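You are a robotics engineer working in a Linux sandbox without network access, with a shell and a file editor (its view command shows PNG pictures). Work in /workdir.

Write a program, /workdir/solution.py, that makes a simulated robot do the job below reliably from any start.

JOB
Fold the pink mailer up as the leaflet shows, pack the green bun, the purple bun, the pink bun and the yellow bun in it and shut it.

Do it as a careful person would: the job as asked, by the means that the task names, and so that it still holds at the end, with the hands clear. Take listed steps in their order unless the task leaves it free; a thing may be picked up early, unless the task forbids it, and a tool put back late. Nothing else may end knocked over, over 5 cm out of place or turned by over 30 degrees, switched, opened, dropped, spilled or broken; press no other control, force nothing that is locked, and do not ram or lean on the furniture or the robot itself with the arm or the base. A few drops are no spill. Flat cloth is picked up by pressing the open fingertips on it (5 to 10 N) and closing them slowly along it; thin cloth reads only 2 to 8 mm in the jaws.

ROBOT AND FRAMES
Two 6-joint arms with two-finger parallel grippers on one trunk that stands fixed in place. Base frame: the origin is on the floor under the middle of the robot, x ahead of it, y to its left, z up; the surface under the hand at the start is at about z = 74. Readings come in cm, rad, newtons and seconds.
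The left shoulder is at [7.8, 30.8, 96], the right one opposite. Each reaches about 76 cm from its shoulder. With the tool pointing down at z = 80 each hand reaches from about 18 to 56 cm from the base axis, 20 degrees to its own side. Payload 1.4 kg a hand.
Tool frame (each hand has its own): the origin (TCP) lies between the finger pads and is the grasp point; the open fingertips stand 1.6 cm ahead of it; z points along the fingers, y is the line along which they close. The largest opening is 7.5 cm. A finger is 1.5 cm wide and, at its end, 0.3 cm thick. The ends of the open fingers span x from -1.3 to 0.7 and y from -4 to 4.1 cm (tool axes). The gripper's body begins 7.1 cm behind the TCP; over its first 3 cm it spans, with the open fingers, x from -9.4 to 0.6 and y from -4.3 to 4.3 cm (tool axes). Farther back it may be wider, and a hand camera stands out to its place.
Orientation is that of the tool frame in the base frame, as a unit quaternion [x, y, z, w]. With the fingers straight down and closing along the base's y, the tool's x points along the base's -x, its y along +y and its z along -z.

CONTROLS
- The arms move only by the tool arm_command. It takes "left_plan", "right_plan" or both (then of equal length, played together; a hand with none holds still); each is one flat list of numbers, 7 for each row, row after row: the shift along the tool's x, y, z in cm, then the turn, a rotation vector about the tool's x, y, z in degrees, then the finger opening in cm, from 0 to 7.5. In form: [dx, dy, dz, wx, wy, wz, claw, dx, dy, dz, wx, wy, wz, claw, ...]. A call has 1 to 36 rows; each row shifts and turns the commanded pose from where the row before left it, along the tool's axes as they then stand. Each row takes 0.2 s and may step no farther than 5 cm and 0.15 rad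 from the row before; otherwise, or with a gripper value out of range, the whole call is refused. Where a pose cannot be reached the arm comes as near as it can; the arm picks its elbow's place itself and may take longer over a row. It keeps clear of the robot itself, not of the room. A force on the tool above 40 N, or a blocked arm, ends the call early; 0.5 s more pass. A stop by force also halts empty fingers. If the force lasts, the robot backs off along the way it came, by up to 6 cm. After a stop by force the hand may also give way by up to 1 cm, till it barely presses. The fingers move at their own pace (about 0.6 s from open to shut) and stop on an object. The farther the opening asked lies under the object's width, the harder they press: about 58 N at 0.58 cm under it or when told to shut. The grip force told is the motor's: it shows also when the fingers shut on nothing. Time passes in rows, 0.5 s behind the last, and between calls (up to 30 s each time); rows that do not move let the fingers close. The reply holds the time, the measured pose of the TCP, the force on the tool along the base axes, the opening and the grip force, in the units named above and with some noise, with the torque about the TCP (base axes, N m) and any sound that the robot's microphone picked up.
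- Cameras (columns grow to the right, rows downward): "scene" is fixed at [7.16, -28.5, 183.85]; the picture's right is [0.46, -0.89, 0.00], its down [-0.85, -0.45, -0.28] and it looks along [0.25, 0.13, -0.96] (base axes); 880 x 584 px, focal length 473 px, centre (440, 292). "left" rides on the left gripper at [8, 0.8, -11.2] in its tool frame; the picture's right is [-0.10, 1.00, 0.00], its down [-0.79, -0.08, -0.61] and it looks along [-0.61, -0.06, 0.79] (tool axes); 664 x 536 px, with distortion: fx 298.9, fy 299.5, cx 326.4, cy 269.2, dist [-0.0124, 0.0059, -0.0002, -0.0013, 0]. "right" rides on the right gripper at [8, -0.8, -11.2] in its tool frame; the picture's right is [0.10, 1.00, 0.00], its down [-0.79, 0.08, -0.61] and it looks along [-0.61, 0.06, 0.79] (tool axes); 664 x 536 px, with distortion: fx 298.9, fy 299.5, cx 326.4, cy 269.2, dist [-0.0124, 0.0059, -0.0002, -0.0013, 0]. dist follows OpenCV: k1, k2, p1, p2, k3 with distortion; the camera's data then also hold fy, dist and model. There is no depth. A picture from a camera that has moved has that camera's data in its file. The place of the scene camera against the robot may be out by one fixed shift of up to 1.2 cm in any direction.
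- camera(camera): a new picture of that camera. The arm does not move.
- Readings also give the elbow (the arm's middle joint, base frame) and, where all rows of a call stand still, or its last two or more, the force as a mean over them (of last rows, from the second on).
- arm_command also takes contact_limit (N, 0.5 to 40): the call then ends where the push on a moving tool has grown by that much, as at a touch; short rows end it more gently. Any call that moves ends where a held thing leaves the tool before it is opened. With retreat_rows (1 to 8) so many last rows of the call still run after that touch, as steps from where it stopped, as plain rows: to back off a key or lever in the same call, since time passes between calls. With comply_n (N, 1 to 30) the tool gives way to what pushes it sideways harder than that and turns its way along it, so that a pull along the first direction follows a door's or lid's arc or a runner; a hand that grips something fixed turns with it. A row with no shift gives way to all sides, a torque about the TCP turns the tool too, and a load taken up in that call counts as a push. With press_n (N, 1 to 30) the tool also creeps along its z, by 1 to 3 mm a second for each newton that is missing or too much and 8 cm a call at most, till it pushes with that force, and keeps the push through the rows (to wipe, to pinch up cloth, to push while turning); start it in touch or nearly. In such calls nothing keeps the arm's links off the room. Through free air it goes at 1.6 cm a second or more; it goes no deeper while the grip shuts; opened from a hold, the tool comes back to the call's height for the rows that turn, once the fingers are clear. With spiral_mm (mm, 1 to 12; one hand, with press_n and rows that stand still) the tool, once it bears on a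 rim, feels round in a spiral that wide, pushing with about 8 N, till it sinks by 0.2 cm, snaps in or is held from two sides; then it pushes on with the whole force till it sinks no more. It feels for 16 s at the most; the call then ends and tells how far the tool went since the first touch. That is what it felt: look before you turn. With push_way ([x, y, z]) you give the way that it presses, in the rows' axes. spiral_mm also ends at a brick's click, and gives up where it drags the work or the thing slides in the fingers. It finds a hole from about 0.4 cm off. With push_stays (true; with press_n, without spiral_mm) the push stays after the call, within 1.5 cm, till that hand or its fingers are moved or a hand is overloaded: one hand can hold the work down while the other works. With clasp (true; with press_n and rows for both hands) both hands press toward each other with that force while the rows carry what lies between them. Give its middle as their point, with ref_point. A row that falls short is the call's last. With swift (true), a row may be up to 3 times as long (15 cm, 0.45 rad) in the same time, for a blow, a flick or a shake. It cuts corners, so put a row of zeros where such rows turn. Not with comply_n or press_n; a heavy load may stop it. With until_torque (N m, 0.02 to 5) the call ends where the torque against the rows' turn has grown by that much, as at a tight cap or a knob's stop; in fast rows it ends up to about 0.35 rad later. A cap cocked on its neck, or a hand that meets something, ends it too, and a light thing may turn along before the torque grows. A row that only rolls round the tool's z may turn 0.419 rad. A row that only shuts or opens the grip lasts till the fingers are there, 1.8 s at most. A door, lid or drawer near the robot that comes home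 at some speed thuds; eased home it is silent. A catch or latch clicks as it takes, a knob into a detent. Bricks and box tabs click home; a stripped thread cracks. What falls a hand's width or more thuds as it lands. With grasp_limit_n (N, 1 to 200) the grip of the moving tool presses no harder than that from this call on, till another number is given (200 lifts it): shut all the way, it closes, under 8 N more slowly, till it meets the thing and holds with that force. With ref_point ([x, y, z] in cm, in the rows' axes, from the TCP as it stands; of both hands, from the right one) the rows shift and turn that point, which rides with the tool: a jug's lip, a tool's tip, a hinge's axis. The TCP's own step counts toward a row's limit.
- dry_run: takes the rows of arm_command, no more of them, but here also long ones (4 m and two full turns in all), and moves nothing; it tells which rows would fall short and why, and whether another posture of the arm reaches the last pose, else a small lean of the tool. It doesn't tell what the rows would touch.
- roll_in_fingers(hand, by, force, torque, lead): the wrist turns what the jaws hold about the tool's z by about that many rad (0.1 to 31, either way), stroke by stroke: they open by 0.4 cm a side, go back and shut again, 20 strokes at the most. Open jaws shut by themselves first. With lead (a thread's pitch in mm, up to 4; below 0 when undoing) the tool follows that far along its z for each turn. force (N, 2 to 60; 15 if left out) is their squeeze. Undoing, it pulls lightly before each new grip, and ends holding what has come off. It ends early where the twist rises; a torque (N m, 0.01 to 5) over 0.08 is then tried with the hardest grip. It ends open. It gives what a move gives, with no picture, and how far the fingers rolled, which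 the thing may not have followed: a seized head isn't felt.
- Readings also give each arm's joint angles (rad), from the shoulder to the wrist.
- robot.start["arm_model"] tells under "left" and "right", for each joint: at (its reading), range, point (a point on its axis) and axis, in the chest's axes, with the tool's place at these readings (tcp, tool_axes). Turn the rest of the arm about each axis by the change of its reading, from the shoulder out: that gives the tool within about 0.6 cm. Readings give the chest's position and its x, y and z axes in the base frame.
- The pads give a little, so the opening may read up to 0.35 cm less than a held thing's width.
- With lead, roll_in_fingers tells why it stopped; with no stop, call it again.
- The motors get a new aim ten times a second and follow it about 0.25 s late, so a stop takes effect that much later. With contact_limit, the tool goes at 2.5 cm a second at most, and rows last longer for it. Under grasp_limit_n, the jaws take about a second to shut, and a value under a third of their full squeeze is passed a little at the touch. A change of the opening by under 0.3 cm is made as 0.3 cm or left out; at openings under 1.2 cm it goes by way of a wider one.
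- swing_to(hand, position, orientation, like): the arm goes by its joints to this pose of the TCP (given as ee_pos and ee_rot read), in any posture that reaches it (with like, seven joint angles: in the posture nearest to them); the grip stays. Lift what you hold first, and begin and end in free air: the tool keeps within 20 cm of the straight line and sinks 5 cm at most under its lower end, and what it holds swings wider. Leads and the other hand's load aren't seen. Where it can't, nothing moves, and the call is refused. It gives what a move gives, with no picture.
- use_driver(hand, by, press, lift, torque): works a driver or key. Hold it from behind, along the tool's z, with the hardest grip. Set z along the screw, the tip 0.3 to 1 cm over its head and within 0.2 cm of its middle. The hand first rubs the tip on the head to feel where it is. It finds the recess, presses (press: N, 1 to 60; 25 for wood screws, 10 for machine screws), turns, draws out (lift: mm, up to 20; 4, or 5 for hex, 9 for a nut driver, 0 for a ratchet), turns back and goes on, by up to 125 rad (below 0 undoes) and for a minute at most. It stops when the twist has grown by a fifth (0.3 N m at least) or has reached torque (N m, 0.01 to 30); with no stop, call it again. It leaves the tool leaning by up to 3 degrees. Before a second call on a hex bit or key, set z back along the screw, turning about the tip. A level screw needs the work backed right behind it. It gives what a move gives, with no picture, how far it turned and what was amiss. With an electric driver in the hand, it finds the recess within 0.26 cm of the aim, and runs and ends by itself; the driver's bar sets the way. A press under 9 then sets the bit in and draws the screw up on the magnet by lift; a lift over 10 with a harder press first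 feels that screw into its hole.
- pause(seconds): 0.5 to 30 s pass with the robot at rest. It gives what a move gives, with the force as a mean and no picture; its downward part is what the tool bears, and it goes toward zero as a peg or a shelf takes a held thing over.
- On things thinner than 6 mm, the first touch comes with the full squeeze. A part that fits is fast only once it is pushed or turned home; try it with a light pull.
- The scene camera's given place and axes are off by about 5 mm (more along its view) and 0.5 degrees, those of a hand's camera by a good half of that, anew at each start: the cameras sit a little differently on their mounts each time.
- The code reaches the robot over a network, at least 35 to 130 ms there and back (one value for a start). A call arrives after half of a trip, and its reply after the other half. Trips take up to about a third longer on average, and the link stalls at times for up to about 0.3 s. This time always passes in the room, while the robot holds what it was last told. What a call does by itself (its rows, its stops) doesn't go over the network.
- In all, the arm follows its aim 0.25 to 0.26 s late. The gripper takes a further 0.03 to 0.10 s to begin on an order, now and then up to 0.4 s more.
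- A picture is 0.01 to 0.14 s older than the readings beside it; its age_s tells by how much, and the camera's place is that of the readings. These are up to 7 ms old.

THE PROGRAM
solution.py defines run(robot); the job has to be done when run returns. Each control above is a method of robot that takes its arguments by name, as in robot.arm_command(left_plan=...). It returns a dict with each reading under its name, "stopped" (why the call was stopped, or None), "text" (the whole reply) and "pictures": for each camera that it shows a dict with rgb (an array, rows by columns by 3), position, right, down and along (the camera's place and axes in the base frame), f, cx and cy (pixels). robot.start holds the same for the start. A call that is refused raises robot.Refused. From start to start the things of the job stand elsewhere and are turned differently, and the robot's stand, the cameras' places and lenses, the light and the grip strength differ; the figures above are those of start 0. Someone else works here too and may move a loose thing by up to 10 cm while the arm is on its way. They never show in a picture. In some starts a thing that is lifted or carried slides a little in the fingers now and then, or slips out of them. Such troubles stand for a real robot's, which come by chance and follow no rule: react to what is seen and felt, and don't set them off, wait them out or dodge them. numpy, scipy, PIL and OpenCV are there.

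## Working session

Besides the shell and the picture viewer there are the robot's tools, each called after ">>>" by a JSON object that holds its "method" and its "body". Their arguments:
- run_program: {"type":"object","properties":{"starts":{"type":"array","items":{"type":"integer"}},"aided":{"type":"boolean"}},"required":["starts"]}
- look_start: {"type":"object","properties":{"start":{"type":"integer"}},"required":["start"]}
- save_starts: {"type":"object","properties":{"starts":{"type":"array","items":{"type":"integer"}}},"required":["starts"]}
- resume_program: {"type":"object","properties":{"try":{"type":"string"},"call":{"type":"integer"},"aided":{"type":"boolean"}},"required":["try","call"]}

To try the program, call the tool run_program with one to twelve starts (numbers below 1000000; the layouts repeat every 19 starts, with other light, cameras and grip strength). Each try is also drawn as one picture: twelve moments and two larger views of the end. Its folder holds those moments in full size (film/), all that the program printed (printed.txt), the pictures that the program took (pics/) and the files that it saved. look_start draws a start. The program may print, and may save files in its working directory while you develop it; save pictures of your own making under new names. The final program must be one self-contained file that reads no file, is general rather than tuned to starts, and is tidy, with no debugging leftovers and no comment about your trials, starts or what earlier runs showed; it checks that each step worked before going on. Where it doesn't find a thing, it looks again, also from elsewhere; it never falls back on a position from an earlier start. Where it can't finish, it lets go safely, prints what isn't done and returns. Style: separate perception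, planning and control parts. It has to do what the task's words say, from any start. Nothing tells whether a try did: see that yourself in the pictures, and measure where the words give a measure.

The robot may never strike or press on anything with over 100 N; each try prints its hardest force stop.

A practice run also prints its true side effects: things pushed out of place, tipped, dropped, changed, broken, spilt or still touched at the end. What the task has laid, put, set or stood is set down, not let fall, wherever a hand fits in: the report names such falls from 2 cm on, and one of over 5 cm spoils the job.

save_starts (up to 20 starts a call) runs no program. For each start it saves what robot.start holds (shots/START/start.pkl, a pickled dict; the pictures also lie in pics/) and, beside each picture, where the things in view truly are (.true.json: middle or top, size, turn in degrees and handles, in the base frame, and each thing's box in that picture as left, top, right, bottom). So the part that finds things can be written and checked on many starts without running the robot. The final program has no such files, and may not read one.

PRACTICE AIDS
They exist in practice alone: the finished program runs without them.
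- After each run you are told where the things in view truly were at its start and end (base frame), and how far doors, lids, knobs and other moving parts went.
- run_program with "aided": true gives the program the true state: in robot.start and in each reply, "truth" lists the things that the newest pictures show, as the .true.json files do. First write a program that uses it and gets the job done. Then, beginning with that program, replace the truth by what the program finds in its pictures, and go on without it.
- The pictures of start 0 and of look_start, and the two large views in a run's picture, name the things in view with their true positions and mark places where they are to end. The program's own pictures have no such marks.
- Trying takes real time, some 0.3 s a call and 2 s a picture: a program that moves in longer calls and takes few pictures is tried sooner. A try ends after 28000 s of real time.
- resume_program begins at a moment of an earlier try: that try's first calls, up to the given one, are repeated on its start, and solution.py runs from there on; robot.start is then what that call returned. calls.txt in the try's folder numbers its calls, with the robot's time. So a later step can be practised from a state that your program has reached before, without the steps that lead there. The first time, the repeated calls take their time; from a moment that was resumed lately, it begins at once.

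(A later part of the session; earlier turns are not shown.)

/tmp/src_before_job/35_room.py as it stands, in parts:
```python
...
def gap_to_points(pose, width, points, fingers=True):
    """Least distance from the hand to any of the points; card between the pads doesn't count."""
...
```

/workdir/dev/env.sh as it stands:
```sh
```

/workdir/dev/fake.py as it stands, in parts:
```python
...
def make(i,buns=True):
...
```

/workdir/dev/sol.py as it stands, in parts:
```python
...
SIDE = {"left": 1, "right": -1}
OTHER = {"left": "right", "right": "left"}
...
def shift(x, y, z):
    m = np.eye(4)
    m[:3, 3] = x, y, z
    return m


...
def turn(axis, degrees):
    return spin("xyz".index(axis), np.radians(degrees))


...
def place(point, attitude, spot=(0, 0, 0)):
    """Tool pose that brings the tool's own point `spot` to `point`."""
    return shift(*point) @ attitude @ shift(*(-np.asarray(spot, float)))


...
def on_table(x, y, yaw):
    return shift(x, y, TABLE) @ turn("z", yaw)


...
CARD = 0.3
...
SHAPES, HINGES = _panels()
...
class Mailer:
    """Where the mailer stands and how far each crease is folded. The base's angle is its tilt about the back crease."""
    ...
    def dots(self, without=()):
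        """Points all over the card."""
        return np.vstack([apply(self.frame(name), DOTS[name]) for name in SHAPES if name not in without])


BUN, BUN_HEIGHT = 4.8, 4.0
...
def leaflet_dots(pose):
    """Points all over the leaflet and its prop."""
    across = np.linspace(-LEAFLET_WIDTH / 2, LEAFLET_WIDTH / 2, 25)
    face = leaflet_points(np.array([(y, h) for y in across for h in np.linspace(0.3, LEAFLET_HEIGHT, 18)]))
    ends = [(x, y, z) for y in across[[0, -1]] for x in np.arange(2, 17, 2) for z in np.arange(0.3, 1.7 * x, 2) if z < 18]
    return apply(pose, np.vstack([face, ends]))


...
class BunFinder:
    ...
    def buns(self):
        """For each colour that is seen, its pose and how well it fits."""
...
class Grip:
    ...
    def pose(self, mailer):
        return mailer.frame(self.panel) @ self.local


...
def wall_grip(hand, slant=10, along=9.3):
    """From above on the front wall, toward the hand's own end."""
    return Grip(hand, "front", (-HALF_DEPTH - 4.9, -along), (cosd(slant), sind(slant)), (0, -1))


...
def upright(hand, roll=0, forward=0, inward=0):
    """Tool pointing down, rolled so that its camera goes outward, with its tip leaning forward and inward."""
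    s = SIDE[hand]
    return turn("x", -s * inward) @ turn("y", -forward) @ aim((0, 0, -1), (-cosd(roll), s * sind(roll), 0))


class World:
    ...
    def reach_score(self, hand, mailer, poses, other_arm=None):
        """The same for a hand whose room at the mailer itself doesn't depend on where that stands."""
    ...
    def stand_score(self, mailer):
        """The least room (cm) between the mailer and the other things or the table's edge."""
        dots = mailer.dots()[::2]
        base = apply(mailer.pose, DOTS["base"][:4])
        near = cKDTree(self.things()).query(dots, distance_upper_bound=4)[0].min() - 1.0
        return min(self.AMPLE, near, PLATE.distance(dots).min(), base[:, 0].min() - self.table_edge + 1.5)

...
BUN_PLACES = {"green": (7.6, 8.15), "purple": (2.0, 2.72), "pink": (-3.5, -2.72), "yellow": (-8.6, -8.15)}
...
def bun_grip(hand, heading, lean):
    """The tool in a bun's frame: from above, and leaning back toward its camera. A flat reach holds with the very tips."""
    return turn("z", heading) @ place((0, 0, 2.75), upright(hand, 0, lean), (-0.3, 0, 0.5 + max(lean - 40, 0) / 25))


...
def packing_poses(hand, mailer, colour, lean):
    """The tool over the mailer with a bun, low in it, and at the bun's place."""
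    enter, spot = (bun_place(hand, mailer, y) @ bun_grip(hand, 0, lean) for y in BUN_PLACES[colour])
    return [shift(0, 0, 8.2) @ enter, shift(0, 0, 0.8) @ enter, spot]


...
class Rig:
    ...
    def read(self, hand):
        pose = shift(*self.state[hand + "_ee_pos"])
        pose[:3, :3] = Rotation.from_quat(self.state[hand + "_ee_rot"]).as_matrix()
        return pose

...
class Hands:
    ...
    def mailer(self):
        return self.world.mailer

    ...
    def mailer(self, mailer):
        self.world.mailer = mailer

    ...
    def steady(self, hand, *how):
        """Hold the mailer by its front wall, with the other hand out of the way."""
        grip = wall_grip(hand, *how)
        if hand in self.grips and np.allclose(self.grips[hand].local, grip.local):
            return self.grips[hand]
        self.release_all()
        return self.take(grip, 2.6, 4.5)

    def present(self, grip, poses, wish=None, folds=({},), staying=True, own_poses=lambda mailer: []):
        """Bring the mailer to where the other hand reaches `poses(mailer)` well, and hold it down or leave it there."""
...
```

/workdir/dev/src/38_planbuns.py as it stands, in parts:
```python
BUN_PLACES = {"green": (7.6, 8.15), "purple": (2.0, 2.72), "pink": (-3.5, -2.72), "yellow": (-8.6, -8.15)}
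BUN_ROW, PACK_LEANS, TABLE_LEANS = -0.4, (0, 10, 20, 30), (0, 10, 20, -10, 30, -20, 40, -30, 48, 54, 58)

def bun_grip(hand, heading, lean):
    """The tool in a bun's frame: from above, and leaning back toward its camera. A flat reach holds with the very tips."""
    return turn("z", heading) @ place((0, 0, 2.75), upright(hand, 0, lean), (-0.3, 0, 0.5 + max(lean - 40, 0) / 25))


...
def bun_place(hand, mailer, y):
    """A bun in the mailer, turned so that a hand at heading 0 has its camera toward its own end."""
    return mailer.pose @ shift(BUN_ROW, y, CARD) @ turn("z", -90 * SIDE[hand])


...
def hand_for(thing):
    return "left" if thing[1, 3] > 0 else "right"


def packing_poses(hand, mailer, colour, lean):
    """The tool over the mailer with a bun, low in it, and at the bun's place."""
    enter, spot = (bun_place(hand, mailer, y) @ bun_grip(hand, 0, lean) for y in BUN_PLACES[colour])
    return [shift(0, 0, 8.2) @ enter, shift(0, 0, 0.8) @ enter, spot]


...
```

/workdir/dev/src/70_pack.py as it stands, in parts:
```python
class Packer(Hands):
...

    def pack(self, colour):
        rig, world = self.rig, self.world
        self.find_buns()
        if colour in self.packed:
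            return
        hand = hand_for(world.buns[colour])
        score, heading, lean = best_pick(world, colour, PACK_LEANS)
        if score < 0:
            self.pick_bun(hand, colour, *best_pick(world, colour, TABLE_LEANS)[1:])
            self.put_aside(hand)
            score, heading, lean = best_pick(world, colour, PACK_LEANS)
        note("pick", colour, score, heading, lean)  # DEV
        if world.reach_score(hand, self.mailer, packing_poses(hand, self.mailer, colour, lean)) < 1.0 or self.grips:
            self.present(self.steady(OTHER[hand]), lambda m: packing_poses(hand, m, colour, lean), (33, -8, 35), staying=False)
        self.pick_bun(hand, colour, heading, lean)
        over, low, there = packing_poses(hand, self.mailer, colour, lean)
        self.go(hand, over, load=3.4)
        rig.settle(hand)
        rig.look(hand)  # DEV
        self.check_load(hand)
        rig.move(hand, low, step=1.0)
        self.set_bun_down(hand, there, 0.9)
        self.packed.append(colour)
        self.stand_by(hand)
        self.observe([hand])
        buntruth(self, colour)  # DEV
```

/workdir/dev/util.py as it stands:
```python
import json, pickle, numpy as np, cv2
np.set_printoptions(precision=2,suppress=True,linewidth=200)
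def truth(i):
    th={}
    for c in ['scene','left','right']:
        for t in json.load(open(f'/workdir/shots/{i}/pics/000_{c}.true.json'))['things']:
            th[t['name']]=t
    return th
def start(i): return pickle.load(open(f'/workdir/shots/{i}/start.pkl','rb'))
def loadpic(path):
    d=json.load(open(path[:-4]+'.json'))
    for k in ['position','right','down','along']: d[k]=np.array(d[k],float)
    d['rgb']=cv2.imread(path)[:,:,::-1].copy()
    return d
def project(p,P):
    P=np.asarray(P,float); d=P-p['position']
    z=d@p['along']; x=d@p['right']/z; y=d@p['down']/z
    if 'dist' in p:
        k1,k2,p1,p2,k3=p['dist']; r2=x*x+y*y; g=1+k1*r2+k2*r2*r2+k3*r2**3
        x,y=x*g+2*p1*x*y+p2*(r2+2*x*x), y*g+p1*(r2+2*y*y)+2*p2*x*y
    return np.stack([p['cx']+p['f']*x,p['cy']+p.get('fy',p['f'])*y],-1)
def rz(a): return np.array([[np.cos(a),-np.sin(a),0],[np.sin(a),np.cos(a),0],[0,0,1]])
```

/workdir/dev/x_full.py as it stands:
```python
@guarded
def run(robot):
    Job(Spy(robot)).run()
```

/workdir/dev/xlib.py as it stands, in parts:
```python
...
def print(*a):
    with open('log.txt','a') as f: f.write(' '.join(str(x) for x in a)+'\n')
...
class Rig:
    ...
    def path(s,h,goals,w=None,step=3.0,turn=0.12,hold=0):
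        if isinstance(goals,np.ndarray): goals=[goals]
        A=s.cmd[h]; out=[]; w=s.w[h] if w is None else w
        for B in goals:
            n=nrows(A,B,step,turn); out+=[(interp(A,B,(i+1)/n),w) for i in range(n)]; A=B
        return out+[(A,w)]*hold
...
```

```bash
cd /workdir/dev; . ./env.sh; cat > /tmp/g1.py <<'EOF'
import sys; sys.path.insert(0,'/workdir/dev')
from fake import *
job=make(10,False); w=job.world; w.leaflet=leaflet_dots(on_table(57,2,0))
ang={n:90 for n in SHAPES if n.endswith(('ear','outer','top','inner'))}; ang.update(front=89,back=89)
def M(x,y,a): return Mailer(on_table(x,y,a),ang)
print('packer left')
for lean in (0,20):
  for col in ('green','purple'):
    print(col,lean)
    for x,y in ((30,-8),(33,-8),(36,-8),(30,0),(33,0),(36,0),(30,8),(33,8),(36,8),(30,16),(33,16)):
        print('  ',x,y,' '.join('%5.1f'%w.reach_score('left',M(x,y,a),packing_poses('left',M(x,y,a),col,lean)) for a in (-10,0,10,20,30,40,50)))
for how in ((10,9.3),(25,5.5),(0,5.5),(-15,5.5)):
    g=wall_grip('right',*how); print('holder',how)
    for x,y in ((30,-8),(33,-8),(36,-8),(30,0),(33,0),(36,0),(30,8),(33,8),(36,8),(30,16),(33,16)):
        print('  ',x,y,' '.join('%5.1f'%min(w.stand_score(M(x,y,a)),w.reach_score('right',M(x,y,a),[g.pose(M(x,y,a)),g.pose(M(x,y,a))@shift(0,0,-5)])) for a in (-10,0,10,20,30,40,50)))
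EOF
python3 /tmp/g1.py
```

```text
packer left
green 0
   30 -8  -3.5  -2.6  -1.1   0.3   1.5  -0.1  -0.1
   33 -8  -3.4  -2.9  -1.6  -0.1   1.2   1.5   0.7
   36 -8  -3.1  -3.2  -2.0  -0.5   0.8   1.5   1.5
   30 0  -3.0  -3.3  -2.1  -0.6   0.8  -0.1  -0.1
   33 0  -2.7  -3.5  -2.6  -1.1   0.3   1.5   0.7
   36 0  -2.6  -3.4  -2.9  -1.5  -0.1   1.3   1.5
   30 8  -2.5  -3.1  -3.2  -2.0  -0.5  -0.1  -0.1
   33 8  -2.6  -2.8  -3.5  -2.5  -1.0   0.4   0.7
   36 8  -2.7  -2.6  -3.5  -2.8  -1.4   0.0   1.5
   30 16  -2.7  -2.6  -2.7  -3.5  -2.4  -0.9  -0.1
   33 16  -2.6  -2.7  -2.6  -3.5  -2.8  -1.3   0.2
purple 0
   30 -8  -2.7  -2.1  -0.9   0.3   1.5   1.5   1.5
   33 -8  -2.6  -2.4  -1.3  -0.1   1.3   1.5   1.5
   36 -8  -2.9  -2.6  -1.7  -0.4   0.8   0.7   0.7
   30 0  -2.9  -2.6  -1.7  -0.4   0.8   1.5   1.5
   33 0  -3.2  -2.7  -2.0  -0.9   0.4   1.5   1.5
   36 0  -3.3  -2.6  -2.3  -1.2   0.0   1.3   1.5
   30 8  -3.2  -2.7  -2.5  -1.5  -0.3   1.0   1.5
   33 8  -2.9  -3.1  -2.7  -1.9  -0.7   0.6   1.5
   36 8  -2.9  -3.3  -2.7  -2.2  -1.1   0.2   1.5
   30 16  -2.5  -3.1  -2.9  -2.6  -1.7  -0.5   0.7
   33 16  -2.5  -2.9  -3.2  -2.7  -2.0  -0.9   0.4
green 20
   30 -8  -3.3  -2.8  -1.4   0.2   0.1  -2.7  -3.7
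   33 -8  -3.4  -3.0  -1.9  -0.2   1.3   0.1  -2.1
   36 -8  -3.2  -3.3  -2.2  -0.7   0.9   1.5   0.7
   30 0  -2.9  -3.4  -2.5  -0.9   0.1  -2.7  -3.7
   33 0  -2.7  -3.3  -2.9  -1.5   0.2   0.1  -2.1
   36 0  -2.5  -3.4  -3.0  -1.9  -0.2   1.4   0.7
   30 8  -2.8  -2.8  -3.4  -2.6  -0.9  -2.7  -3.7
   33 8  -2.9  -2.6  -3.4  -2.9  -1.4   0.1  -2.1
   36 8  -2.9  -2.6  -3.3  -3.0  -1.8  -0.1   0.7
   30 16  -2.8  -3.0  -2.6  -3.3  -3.0  -2.7  -3.7
   33 16  -2.8  -3.0  -2.7  -3.2  -3.2  -1.9  -2.1
purple 20
   30 -8  -3.4  -2.1  -1.0   0.4   1.5   0.6  -1.2
   33 -8  -3.7  -2.4  -1.4  -0.1   1.4   1.5   1.5
   36 -8  -3.5  -2.8  -1.7  -0.4   1.0   1.5   1.5
   30 0  -3.3  -3.0  -1.8  -0.6   0.9   0.6  -1.2
   33 0  -2.9  -3.4  -2.1  -1.0   0.4   1.5   1.5
   36 0  -2.9  -3.7  -2.4  -1.4  -0.0   1.4   1.5
   30 8  -2.8  -3.4  -2.9  -1.7  -0.4   0.6  -1.2
   33 8  -2.6  -3.0  -3.3  -2.0  -0.9   0.6   1.5
   36 8  -2.6  -2.9  -3.6  -2.3  -1.2   0.1   1.5
   30 16  -2.5  -2.6  -2.9  -3.4  -2.0  -0.8  -1.2
   33 16  -2.7  -2.6  -2.9  -3.6  -2.2  -1.2   0.3
holder (10, 9.3)
   30 -8  -1.3   0.9  -1.3  -3.2  -4.9  -6.2  -7.1
   33 -8   1.5   0.7  -0.3  -0.8  -1.9  -3.2  -4.1
   36 -8   1.4   0.4  -0.4  -0.8  -0.9  -0.4  -1.1
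   30 0  -1.3   0.9  -1.3  -3.2  -4.9  -6.2  -7.1
   33 0   1.5   1.5   0.6  -0.3  -1.9  -3.2  -4.1
   36 0   1.5   1.3   0.3  -0.4  -0.8  -0.9  -1.1
   30 8  -1.3   0.9  -1.3  -3.2  -4.9  -6.2  -7.1
   33 8   1.5   1.5   1.3  -0.2  -1.9  -3.2  -4.1
   36 8   1.5   1.5   1.0   0.0  -0.6  -0.8  -1.1
   30 16  -1.3   0.9  -1.3  -3.2  -4.9  -6.2  -7.1
   33 16   1.5   1.5   1.5  -0.2  -1.9  -3.2  -4.1
holder (25, 5.5)
   30 -8  -1.3   0.9  -1.3  -3.2  -4.9  -6.2  -7.1
   33 -8   1.5   0.9  -0.1  -0.7  -1.9  -3.2  -4.1
   36 -8   1.5   0.6  -0.4  -0.8  -0.8  -0.4  -1.1
   30 0  -1.3   0.9  -1.3  -3.2  -4.9  -6.2  -7.1
   33 0   1.5   1.5   0.9  -0.2  -1.9  -3.2  -4.1
   36 0   1.5   1.5   0.6  -0.4  -0.8  -0.9  -1.1
   30 8  -1.3   0.9  -1.3  -3.2  -4.9  -6.2  -7.1
   33 8   1.5   1.5   1.5  -0.2  -1.9  -3.2  -4.1
   36 8   1.5   1.5   1.5   0.4  -0.5  -0.9  -1.1
   30 16  -1.3   0.9  -1.3  -3.2  -4.9  -6.2  -7.1
   33 16   1.5   1.5   1.5  -0.2  -1.9  -3.2  -4.1
holder (0, 5.5)
   30 -8  -1.3   0.9  -1.3  -3.2  -4.9  -6.2  -7.1
   33 -8   1.5   1.3   0.4  -0.4  -1.9  -3.2  -4.1
   36 -8   1.5   1.0   0.2  -0.6  -0.9  -0.9  -1.1
   30 0  -1.3   0.9  -1.3  -3.2  -4.9  -6.2  -7.1
   33 0   1.5   1.5   1.1  -0.2  -1.9  -3.2  -4.1
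   36 0   1.5   1.5   0.8   0.0  -0.6  -0.9  -1.1
   30 8  -1.3   0.9  -1.3  -3.2  -4.9  -6.2  -7.1
   33 8   1.5   1.5   1.5  -0.2  -1.9  -3.2  -4.1
   36 8   1.5   1.5   1.5   0.5  -0.3  -0.7  -1.1
   30 16  -1.3   0.9  -1.3  -3.2  -4.9  -6.2  -7.1
   33 16   1.1   1.5   1.5  -0.2  -1.9  -3.2  -4.1
holder (-15, 5.5)
   30 -8  -1.3   0.9  -1.3  -3.2  -4.9  -6.2  -7.1
   33 -8   1.5   1.5   0.9  -0.2  -1.9  -3.2  -4.1
   36 -8   1.5   1.5   0.5  -0.3  -0.6  -0.9  -1.1
   30 0  -1.3   0.9  -1.3  -3.2  -4.9  -6.2  -7.1
   33 0   1.5   1.5   1.5  -0.2  -1.9  -3.2  -4.1
   36 0   1.5   1.5   1.3   0.3  -0.4  -0.7  -1.1
   30 8  -1.3   0.9  -1.3  -3.2  -4.9  -6.2  -7.1
   33 8   0.3   0.8   1.3  -0.2  -1.9  -3.2  -4.1
   36 8  -0.3   0.4   1.0   0.9   0.0  -0.6  -1.1
   30 16  -9.0  -9.0  -9.0  -3.2  -4.9  -6.2  -7.1
   33 16  -9.0  -9.0  -9.0  -9.0  -1.9  -3.2  -4.1
```

```bash
cd /workdir/dev; . ./env.sh; sed -n 18,52p src/35_room.py; cat > /tmp/g2.py <<'EOF'
import sys; sys.path.insert(0,'/workdir/dev')
from fake import *
job=make(10,False); w=job.world; w.leaflet=leaflet_dots(on_table(57,2,0))
ang={n:90 for n in SHAPES if n.endswith(('ear','outer','top','inner'))}; ang.update(front=89,back=89)
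def M(x,y,a): return Mailer(on_table(x,y,a),ang)
def P(m,col,lean,tilt,row=-0.4):
    out=[]
    for y,up in zip((BUN_PLACES[col][0],)*2+(BUN_PLACES[col][1],),(8.2,0.8,0)):
        out.append(m.pose@shift(row-2.4,y,CARD+up)@turn('y',-tilt)@shift(2.4,0,0)@turn('z',-90)@bun_grip('left',0,lean))
    return out
for lean in (0,20,30):
  for col in ('green','purple'):
    for x,y,a in ((35,0,0),(35,0,8),(35,-8,0)):
        m=M(x,y,a)
        print(col,lean,x,y,a,' '.join('%5.1f/%4.1f'%(w.reach_score('left',m,P(m,col,lean,t,0.3)),min(gap_to_points(p,5.7,m.dots()) for p in P(m,col,lean,t,0.3))) for t in (0,8,12,16,20)))
EOF
python3 /tmp/g2.py; grep -h "!!" ../runs/053_start10/log.txt | cut -c1-150
```

```text
def _finger():
    """One finger in the tool's frame with its pad at y = 0, from slices (z, least x, thickness)."""
    slices = [(TIP, -1.3, 0.3), (-1.3, -3.6, 0.95), (-3.0, -6.0, 1.7), (-4.2, -9.2, 2.6), (-6.6, -9.9, 2.6)]
    rings = [block((x, 0.65), (0, thick), [z]) for z, x, thick in slices]
    return Solid([np.vstack(pair) for pair in zip(rings, rings[1:])])


FINGER = _finger()
PALM = Solid([block((-9.4, 0.6), (-4.3, 4.3), (-7.1, -9.0)), block((-7.6, -1.2), (-3.2, 3.2), (-9.0, -20.0)),
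              block((-9.5, -7.6), (-2, 2), (-9.0, -10.5)), block((-1.2, 8.0), (-1.2, 1.2), (-11.6, -12.6)),
              apply(shift(8.45, 0, -12) @ turn("y", -38), block((-1.2, 1.2), (-2.0, 2.0), (-1.2, 1.2)))])
PLATE = Solid([block((-12, 16.2), (-43.5, 43.5), (79, 86.3)), block((2, 8), (-3, 3), (86, 190))])
PAD = 0.17


def hand_corners(width):
    finger = FINGER.corners + (0, width / 2 + PAD, 0)
    return np.vstack([PALM.corners, finger, finger * (1, -1, 1)])


def arm_balls(frames):
    """Centres and radii of balls that cover the arm behind the hand."""
    chains = [(1, (0, 0, 0), (0, 0, 26.4), 4.8, 5), (2, (-6, 0, 0), (-6, 0, 24.5), 4.2, 7), (3, (-2, 0, 7.4), (-8, 0, 7.4), 4.0, 3)]
    centres = np.vstack([apply(frames[i], np.linspace(a, b, n)) for i, a, b, _, n in chains])
    return centres, np.concatenate([[radius] * n for *_, radius, n in chains])


def hand_balls(pose, width):
    """Rough cover of the hand, for keeping the two hands apart."""
    y = width / 2 + 1
    balls = np.array([(-0.5, s * (y - 0.6), 0.3, 1.6) for s in (1, -1)] + [(-2, s * y, -2.5, 2.8) for s in (1, -1)]
                     + [(x, s * max(y, 2), -6, 3.3) for s in (1, -1) for x in (-1.7, -7.3)]
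                     + [(-4.4, 0, z, 4.0) for z in (-10, -13.5, -17)] + [(3, 0, -11.8, 2.0), (8.2, 0, -11.8, 2.6)])
    return apply(pose, balls[:, :3]), balls[:, 3]

green 0 35 0 0  -3.1/-0.6  -1.6/-0.2  -0.0/-0.4   1.5/-0.5   1.5/-0.6
green 0 35 0 8  -3.5/-0.6  -0.7/-0.2   0.9/-0.4   1.5/-0.5   1.5/-0.6
green 0 35 -8 0  -3.5/-0.6  -0.9/-0.2   0.7/-0.4   1.5/-0.5   1.5/-0.6
purple 0 35 0 0  -2.7/-0.6  -1.0/-0.2   0.6/-0.4   1.5/-0.5   1.5/-0.6
purple 0 35 0 8  -3.0/-0.6  -0.1/-0.2   1.4/-0.4   1.5/-0.5   1.5/-0.6
purple 0 35 -8 0  -3.0/-0.6  -0.4/-0.2   1.2/-0.4   1.5/-0.5   1.5/-0.6
green 20 35 0 0  -2.7/-0.6  -1.6/-0.4   0.0/-0.5   1.5/-0.6   1.5/-0.6
green 20 35 0 8  -3.2/-0.6  -0.7/-0.4   1.0/-0.5   1.5/-0.6   1.5/-0.6
green 20 35 -8 0  -3.2/-0.6  -0.7/-0.4   0.9/-0.5   1.5/-0.6   1.5/-0.6
purple 20 35 0 0  -3.3/-0.6  -1.1/-0.4   0.6/-0.5   1.5/-0.6   1.5/-0.6
purple 20 35 0 8  -3.0/-0.6  -0.1/-0.4   1.5/-0.5   1.5/-0.6   1.5/-0.6
purple 20 35 -8 0  -3.1/-0.6  -0.2/-0.4   1.4/-0.5   1.5/-0.6   1.5/-0.6
green 30 35 0 0  -2.9/-0.6  -1.6/-0.4  -0.1/-0.4   1.5/-0.5   1.5/-0.6
green 30 35 0 8  -3.1/-0.6  -0.8/-0.4   0.8/-0.4   1.5/-0.5   1.5/-0.6
green 30 35 -8 0  -3.1/-0.6  -0.8/-0.4   0.8/-0.4   1.5/-0.5   1.5/-0.6
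purple 30 35 0 0  -2.8/-0.6  -1.0/-0.4   0.6/-0.5   1.5/-0.6   1.5/-0.5
purple 30 35 0 8  -2.8/-0.6  -0.1/-0.4   1.5/-0.5   1.5/-0.6   1.5/-0.5
purple 30 35 -8 0  -2.8/-0.6  -0.2/-0.4   1.4/-0.5   1.5/-0.6   1.5/-0.5
  !! call 329 ['the left forearm leant on something, up to 22 N']
  !! call 330 ['the left forearm leant on something, up to 10 N']
  !! call 331 ['the left forearm leant on something, up to 8 N']
  !! call 332 ['the left forearm leant on something, up to 7 N']
  !! call 333 ['the left forearm leant on something, up to 6 N']
  !! call 334 ['the left forearm leant on something, up to 6 N']
  !! call 336 ['the left forearm leant on something, up to 7 N']
  !! call 337 ['the left forearm leant on something, up to 6 N']
  !! call 355 ['the left forearm leant on something, up to 4 N']
  !! call 359 ['the left forearm leant on something, up to 6 N']
  !! call 360 ['the left forearm leant on something, up to 4 N']
  !! call 380 ['the right forearm leant on something, up to 5 N']
  !! call 381 ['the right forearm leant on something, up to 4 N']
  !! call 382 ['the right forearm leant on something, up to 4 N']
  !! call 385 ['the right forearm leant on something, up to 4 N']
  !! call 387 ['the right forearm leant on something, up to 4 N']
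  !! call 388 ['the right forearm leant on something, up to 4 N']
  !! call 412 ['the right forearm leant on something, up to 4 N']
```

```bash
cd /workdir/dev; . ./env.sh; sed -i '/^for lean/,$d' /tmp/g2.py; cat >> /tmp/g2.py <<'EOF'
for lean in (0,20):
  for col in ('green','purple'):
   for row in (0.8,1.3,1.8):
    for x,y,a in ((35,0,0),(32,0,0)):
        m=M(x,y,a)
        print(col,lean,row,x,y,a,' '.join('%5.1f/%4.1f'%(w.reach_score('left',m,P(m,col,lean,t,row)),min(gap_to_points(p,5.7,m.dots()) for p in P(m,col,lean,t,row))) for t in (12,14,16,18,20)))
EOF
python3 /tmp/g2.py; ls ../runs/053_start10/pics | tail -32 | tr '\n' ' '; python3 -c "
import util
for k,v in util.truth(10).items():
    if 'goal' in k or k=='green bun' or k=='pink mailer': print(v)"
```

```text
green 0 0.8 35 0 0  -0.6/-0.3   0.2/-0.5   1.0/-0.6   1.5/-0.5   1.5/-0.4
green 0 0.8 32 0 0  -0.2/-0.3   0.5/-0.5   1.3/-0.6   1.5/-0.5   1.5/-0.4
green 0 1.3 35 0 0  -1.1/ 0.0  -0.3/-0.2   0.4/-0.4   1.2/-0.3   1.5/-0.4
green 0 1.3 32 0 0  -0.8/ 0.0  -0.0/-0.2   0.8/-0.4   1.5/-0.3   1.5/-0.4
green 0 1.8 35 0 0  -1.6/-0.2  -0.9/-0.0  -0.1/-0.2   0.7/-0.2   1.4/-0.3
green 0 1.8 32 0 0  -1.3/-0.2  -0.6/-0.0   0.2/-0.2   1.0/-0.2   1.5/-0.3
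purple 0 0.8 35 0 0   0.0/-0.3   0.8/-0.5   1.5/-0.6   1.5/-0.5   1.5/-0.5
purple 0 0.8 32 0 0   0.4/-0.3   1.2/-0.5   1.5/-0.6   1.5/-0.5   1.5/-0.5
purple 0 1.3 35 0 0  -0.5/ 0.0   0.2/-0.2   1.0/-0.4   1.5/-0.5   1.5/-0.5
purple 0 1.3 32 0 0  -0.2/ 0.0   0.6/-0.2   1.4/-0.4   1.5/-0.5   1.5/-0.5
purple 0 1.8 35 0 0  -1.1/-0.2  -0.3/-0.0   0.5/-0.2   1.3/-0.2   1.5/-0.3
purple 0 1.8 32 0 0  -0.8/-0.2   0.0/-0.0   0.8/-0.2   1.5/-0.2   1.5/-0.3
green 20 0.8 35 0 0  -0.5/-0.4   0.3/-0.5   1.1/-0.5   1.5/-0.6   1.5/-0.6
green 20 0.8 32 0 0  -0.2/-0.4   0.7/-0.5   1.5/-0.5   1.5/-0.6   1.5/-0.6
green 20 1.3 35 0 0  -1.0/-0.2  -0.2/-0.3   0.6/-0.4   1.4/-0.5   1.5/-0.6
green 20 1.3 32 0 0  -0.7/-0.2   0.1/-0.3   1.0/-0.4   1.5/-0.5   1.5/-0.6
green 20 1.8 35 0 0  -1.5/-0.3  -0.7/-0.1   0.1/-0.2   0.9/-0.3   1.5/-0.5
green 20 1.8 32 0 0  -1.1/-0.3  -0.4/-0.1   0.4/-0.2   1.2/-0.3   1.5/-0.5
purple 20 0.8 35 0 0   0.1/-0.4   0.9/-0.6   1.5/-0.5   1.5/-0.5   1.5/-0.5
purple 20 0.8 32 0 0   0.4/-0.4   1.2/-0.6   1.5/-0.5   1.5/-0.5   1.5/-0.5
purple 20 1.3 35 0 0  -0.4/-0.2   0.4/-0.3   1.2/-0.4   1.5/-0.6   1.5/-0.5
purple 20 1.3 32 0 0  -0.1/-0.2   0.7/-0.3   1.5/-0.4   1.5/-0.6   1.5/-0.5
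purple 20 1.8 35 0 0  -0.9/-0.3  -0.1/-0.1   0.7/-0.2   1.5/-0.3   1.5/-0.4
purple 20 1.8 32 0 0  -0.6/-0.3   0.2/-0.1   1.0/-0.2   1.5/-0.3   1.5/-0.4
428_scene.json 428_scene.png 430_right.json 430_right.png 436_right.json 436_right.png 439_right.json 439_right.png 442_right.json 442_right.png 449_right.json 449_right.png 452_right.json 452_right.png 455_right.json 455_right.png 460_right.json 460_right.png 463_right.json 463_right.png 468_right.json 468_right.png 475_right.json 475_right.png 478_right.json 478_right.png 480_left.json 480_left.png 481_right.json 481_right.png 482_scene.json 482_scene.png {'name': 'pink mailer', 'centre': [41.0, 1.7, 74.1], 'size': [25.6, 10.3, 0.3], 'yaw': -106.0, 'tilt': 0, 'foot_top_z': [74.0, 74.3], 'box': [308, 141, 522, 289]}
{'name': 'green bun', 'centre': [75.7, 27.8, 76.0], 'size': [4.8, 4.8, 4.0], 'yaw': 62.0, 'tilt': 0, 'foot_top_z': [74.0, 78.0]}
```

```bash
cd /workdir/dev; . ./env.sh; python3 - <<'EOF'
def sub(path, old, new, count=1):
    s=open(path).read(); assert old in s, (path, old); open(path,'w').write(s.replace(old,new,count))
sub('src/38_planbuns.py','BUN_ROW, PACK_LEANS, TABLE_LEANS = -0.4, (0, 10, 20, 30),','BUN_ROW, BUN_TILT = 1.3, 17.0\nPACK_LEANS, TABLE_LEANS = (0, 10, 20, 30),')
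sub('src/38_planbuns.py','place((0, 0, 2.75), upright(hand, 0, lean)','place((0, 0, 2.75 if abs(lean) > 30 else 3.0), upright(hand, 0, lean)')
sub('src/38_planbuns.py','''    """A bun in the mailer, turned so that a hand at heading 0 has its camera toward its own end."""
    return mailer.pose @ shift(BUN_ROW, y, CARD) @ turn("z", -90 * SIDE[hand])
''','''    """A bun on its front edge in the mailer, so that the wrist keeps off the lid. At heading 0 the camera is toward the hand's own end."""
    return mailer.pose @ shift(BUN_ROW - BUN / 2, y, CARD) @ turn("y", -BUN_TILT) @ shift(BUN / 2, 0, 0) @ turn("z", -90 * SIDE[hand])
''')
sub('src/38_planbuns.py','''    return [shift(0, 0, 8.2) @ enter, shift(0, 0, 0.8) @ enter, spot]''','''    return [shift(*mailer.pose[:3, :3] @ (-1.0, 0, 8.0)) @ enter, shift(0, 0, 0.8) @ enter, spot]''')
sub('src/70_pack.py','''        if world.reach_score(hand, self.mailer, packing_poses(hand, self.mailer, colour, lean)) < 1.0 or self.grips:
            self.present(self.steady(OTHER[hand]), lambda m: packing_poses(hand, m, colour, lean), (33, -8, 35), staying=False)
''','''        if self.grips or world.reach_score(hand, self.mailer, packing_poses(hand, self.mailer, colour, lean)) < 0.3:
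            self.centre_tray()
''')
sub('src/70_pack.py','''    def pack(self, colour):''','''    def centre_tray(self):
        """Bring the tray to where each bun that is left can be put in."""
        def poses(hand):
            colours = [colour for colour, bun in self.world.buns.items() if hand_for(bun) == hand]
            return lambda m: [pose for colour in colours for pose in packing_poses(hand, m, colour, 10)[::2]]

        holder = next(iter(self.grips), OTHER[hand_for(self.mailer.pose)])
        self.present(self.steady(holder), poses(OTHER[holder]), (33, 0, 0), staying=False, own_poses=poses(holder))

    def pack(self, colour):''')
EOF
./build.sh x_full.py; time (python3 fake.py 0 1 2 3 4 5 6 7 8 > /tmp/a.txt & python3 fake.py 9 10 11 12 13 14 15 16 17 18 > /tmp/b.txt; wait); cat /tmp/a.txt /tmp/b.txt | cut -c1-220 | sed 's/np.float64(\([-0-9]*\.[0-9][0-9]\)[0-9]*)/\1/g'
```

```text
0 ok t 695 calls 367 cpu 27
     ## raise the front and back walls 0 stand [36  8 10] [36.  8. 10.] 0.17
1 ok t 697 calls 367 cpu 28
     ## raise the front and back walls 0 stand [36  8 10] [36.  8. 10.] 0.17
2 ok t 692 calls 367 cpu 28
     ## raise the front and back walls 0 stand [36  8 10] [36.  8. 10.] 0.17
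3 ok t 687 calls 356 cpu 27
     ## raise the front and back walls 0 stand [36  8 10] [36.  8. 10.] 0.17
4 ok t 691 calls 367 cpu 26
     ## raise the front and back walls 0 stand [36  8 10] [36.  8. 10.] 0.17
5 ok t 662 calls 345 cpu 27
     ## raise the front and back walls 0 stand [36  8 10] [36.  8. 10.] 0.17
6 ok t 710 calls 378 cpu 27
     ## raise the front and back walls 0 stand [36  8 10] [36.  8. 10.] 0.17
could not raise the front and back walls: no free way for the left hand
not done: raise the front and back walls; fold the left back ear in; fold the left front ear in; fold the right back ear in; fold the right front ear in; raise the right end; raise the left end; lock the left end; lock t
7 ok t 45 calls 27 cpu 0
     ## raise the front and back walls 0 best pose left 0 -9.00
     no way left -90.00 False {'table': 17.20, 'stand': 10.30, 'hand': 3.0, 'arm': 27.554322481119964, 'other arm': 51.10867382487416}
     XX Setback('no free way for the left hand') raise_walls:1928 lift_back_wall:1860 hold_down:1718 go:1661
     !! joint margin left 1.12 ['<lambda>', 'run', 'finish', 'hands_off', 'let_go']
     !! joint margin right 1.12 ['<lambda>', 'run', 'finish', 'hands_off', 'let_go']
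8 ok t 696 calls 362 cpu 28
     ## raise the front and back walls 0 stand [36  8 10] [36.  8. 10.] 0.17
9 ok t 697 calls 367 cpu 27
     ## raise the front and back walls 0 stand [36  8 10] [36.  8. 10.] 0.17
10 ok t 702 calls 366 cpu 29
     ## raise the front and back walls 0 stand [36  8 10] [36.  8. 10.] 0.17
11 ok t 698 calls 367 cpu 27
     ## raise the front and back walls 0 stand [36  8 10] [36.  8. 10.] 0.17
12 ok t 698 calls 367 cpu 26
     ## raise the front and back walls 0 stand [ 29.2   5.6 -27. ] [ 33.2   1.6 -21. ] -0.52
     stand [36  8 10] [36.  8. 10.] 0.17
13 ok t 709 calls 378 cpu 26
     ## raise the front and back walls 0 stand [36  8 10] [36.  8. 10.] 0.17
could not raise the front and back walls: no free way for the left hand
not done: raise the front and back walls; fold the left back ear in; fold the left front ear in; fold the right back ear in; fold the right front ear in; raise the right end; raise the left end; lock the left end; lock t
14 ok t 83 calls 49 cpu 1
     ## raise the front and back walls 0 best pose left 0 -9.00
     no way left -90.00 False {'table': 17.20, 'stand': 10.29, 'hand': 3.0, 'arm': 31.86472501855067, 'other arm': 51.108668777029756}
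     XX Setback('no free way for the left hand') raise_walls:1928 lift_back_wall:1860 hold_down:1718 go:1661
     !! joint margin left 1.12 ['<lambda>', 'run', 'finish', 'hands_off', 'let_go']
     !! joint margin right 1.12 ['<lambda>', 'run', 'finish', 'hands_off', 'let_go']
15 ok t 720 calls 378 cpu 28
     ## raise the front and back walls 0 stand [36  8 10] [36.  8. 10.] 0.17
could not raise the front and back walls: no free way for the right hand
not done: raise the front and back walls; fold the left back ear in; fold the left front ear in; fold the right back ear in; fold the right front ear in; raise the right end; raise the left end; lock the left end; lock t
16 ok t 76 calls 49 cpu 0
     ## raise the front and back walls 0 best pose right 0 -9.00
     no way right -90.00 False {'table': 17.20, 'stand': 10.29, 'hand': 3.0, 'arm': 27.554322303832503, 'other arm': 51.10867168773462}
     XX Setback('no free way for the right hand') raise_walls:1928 lift_back_wall:1860 hold_down:1718 go:1661
     !! joint margin left 1.12 ['<lambda>', 'run', 'finish', 'hands_off', 'let_go']
     !! joint margin right 1.12 ['<lambda>', 'run', 'finish', 'hands_off', 'let_go']
17 ok t 720 calls 378 cpu 28
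     ## raise the front and back walls 0 stand [36  8 10] [36.  8. 10.] 0.17
could not raise the front and back walls: no free way for the right hand
not done: raise the front and back walls; fold the left back ear in; fold the left front ear in; fold the right back ear in; fold the right front ear in; raise the right end; raise the left end; lock the left end; lock t
18 ok t 42 calls 27 cpu 0
     ## raise the front and back walls 0 no way right -0.01 {'table': 2.80, 'stand': 15.82, 'hand': 2.65, 'arm': 16.880148807784586, 'other arm': 26.89429066
     XX Setback('no free way for the right hand') raise_walls:1928 lift_back_wall:1860 hold_down:1718 go:1661
     !! joint margin left 1.12 ['<lambda>', 'run', 'finish', 'hands_off', 'let_go']
     !! joint margin right 1.12 ['<lambda>', 'run', 'finish', 'hands_off', 'let_go']
real	3m37.516s
user	6m48.570s
sys	0m0.263s
```

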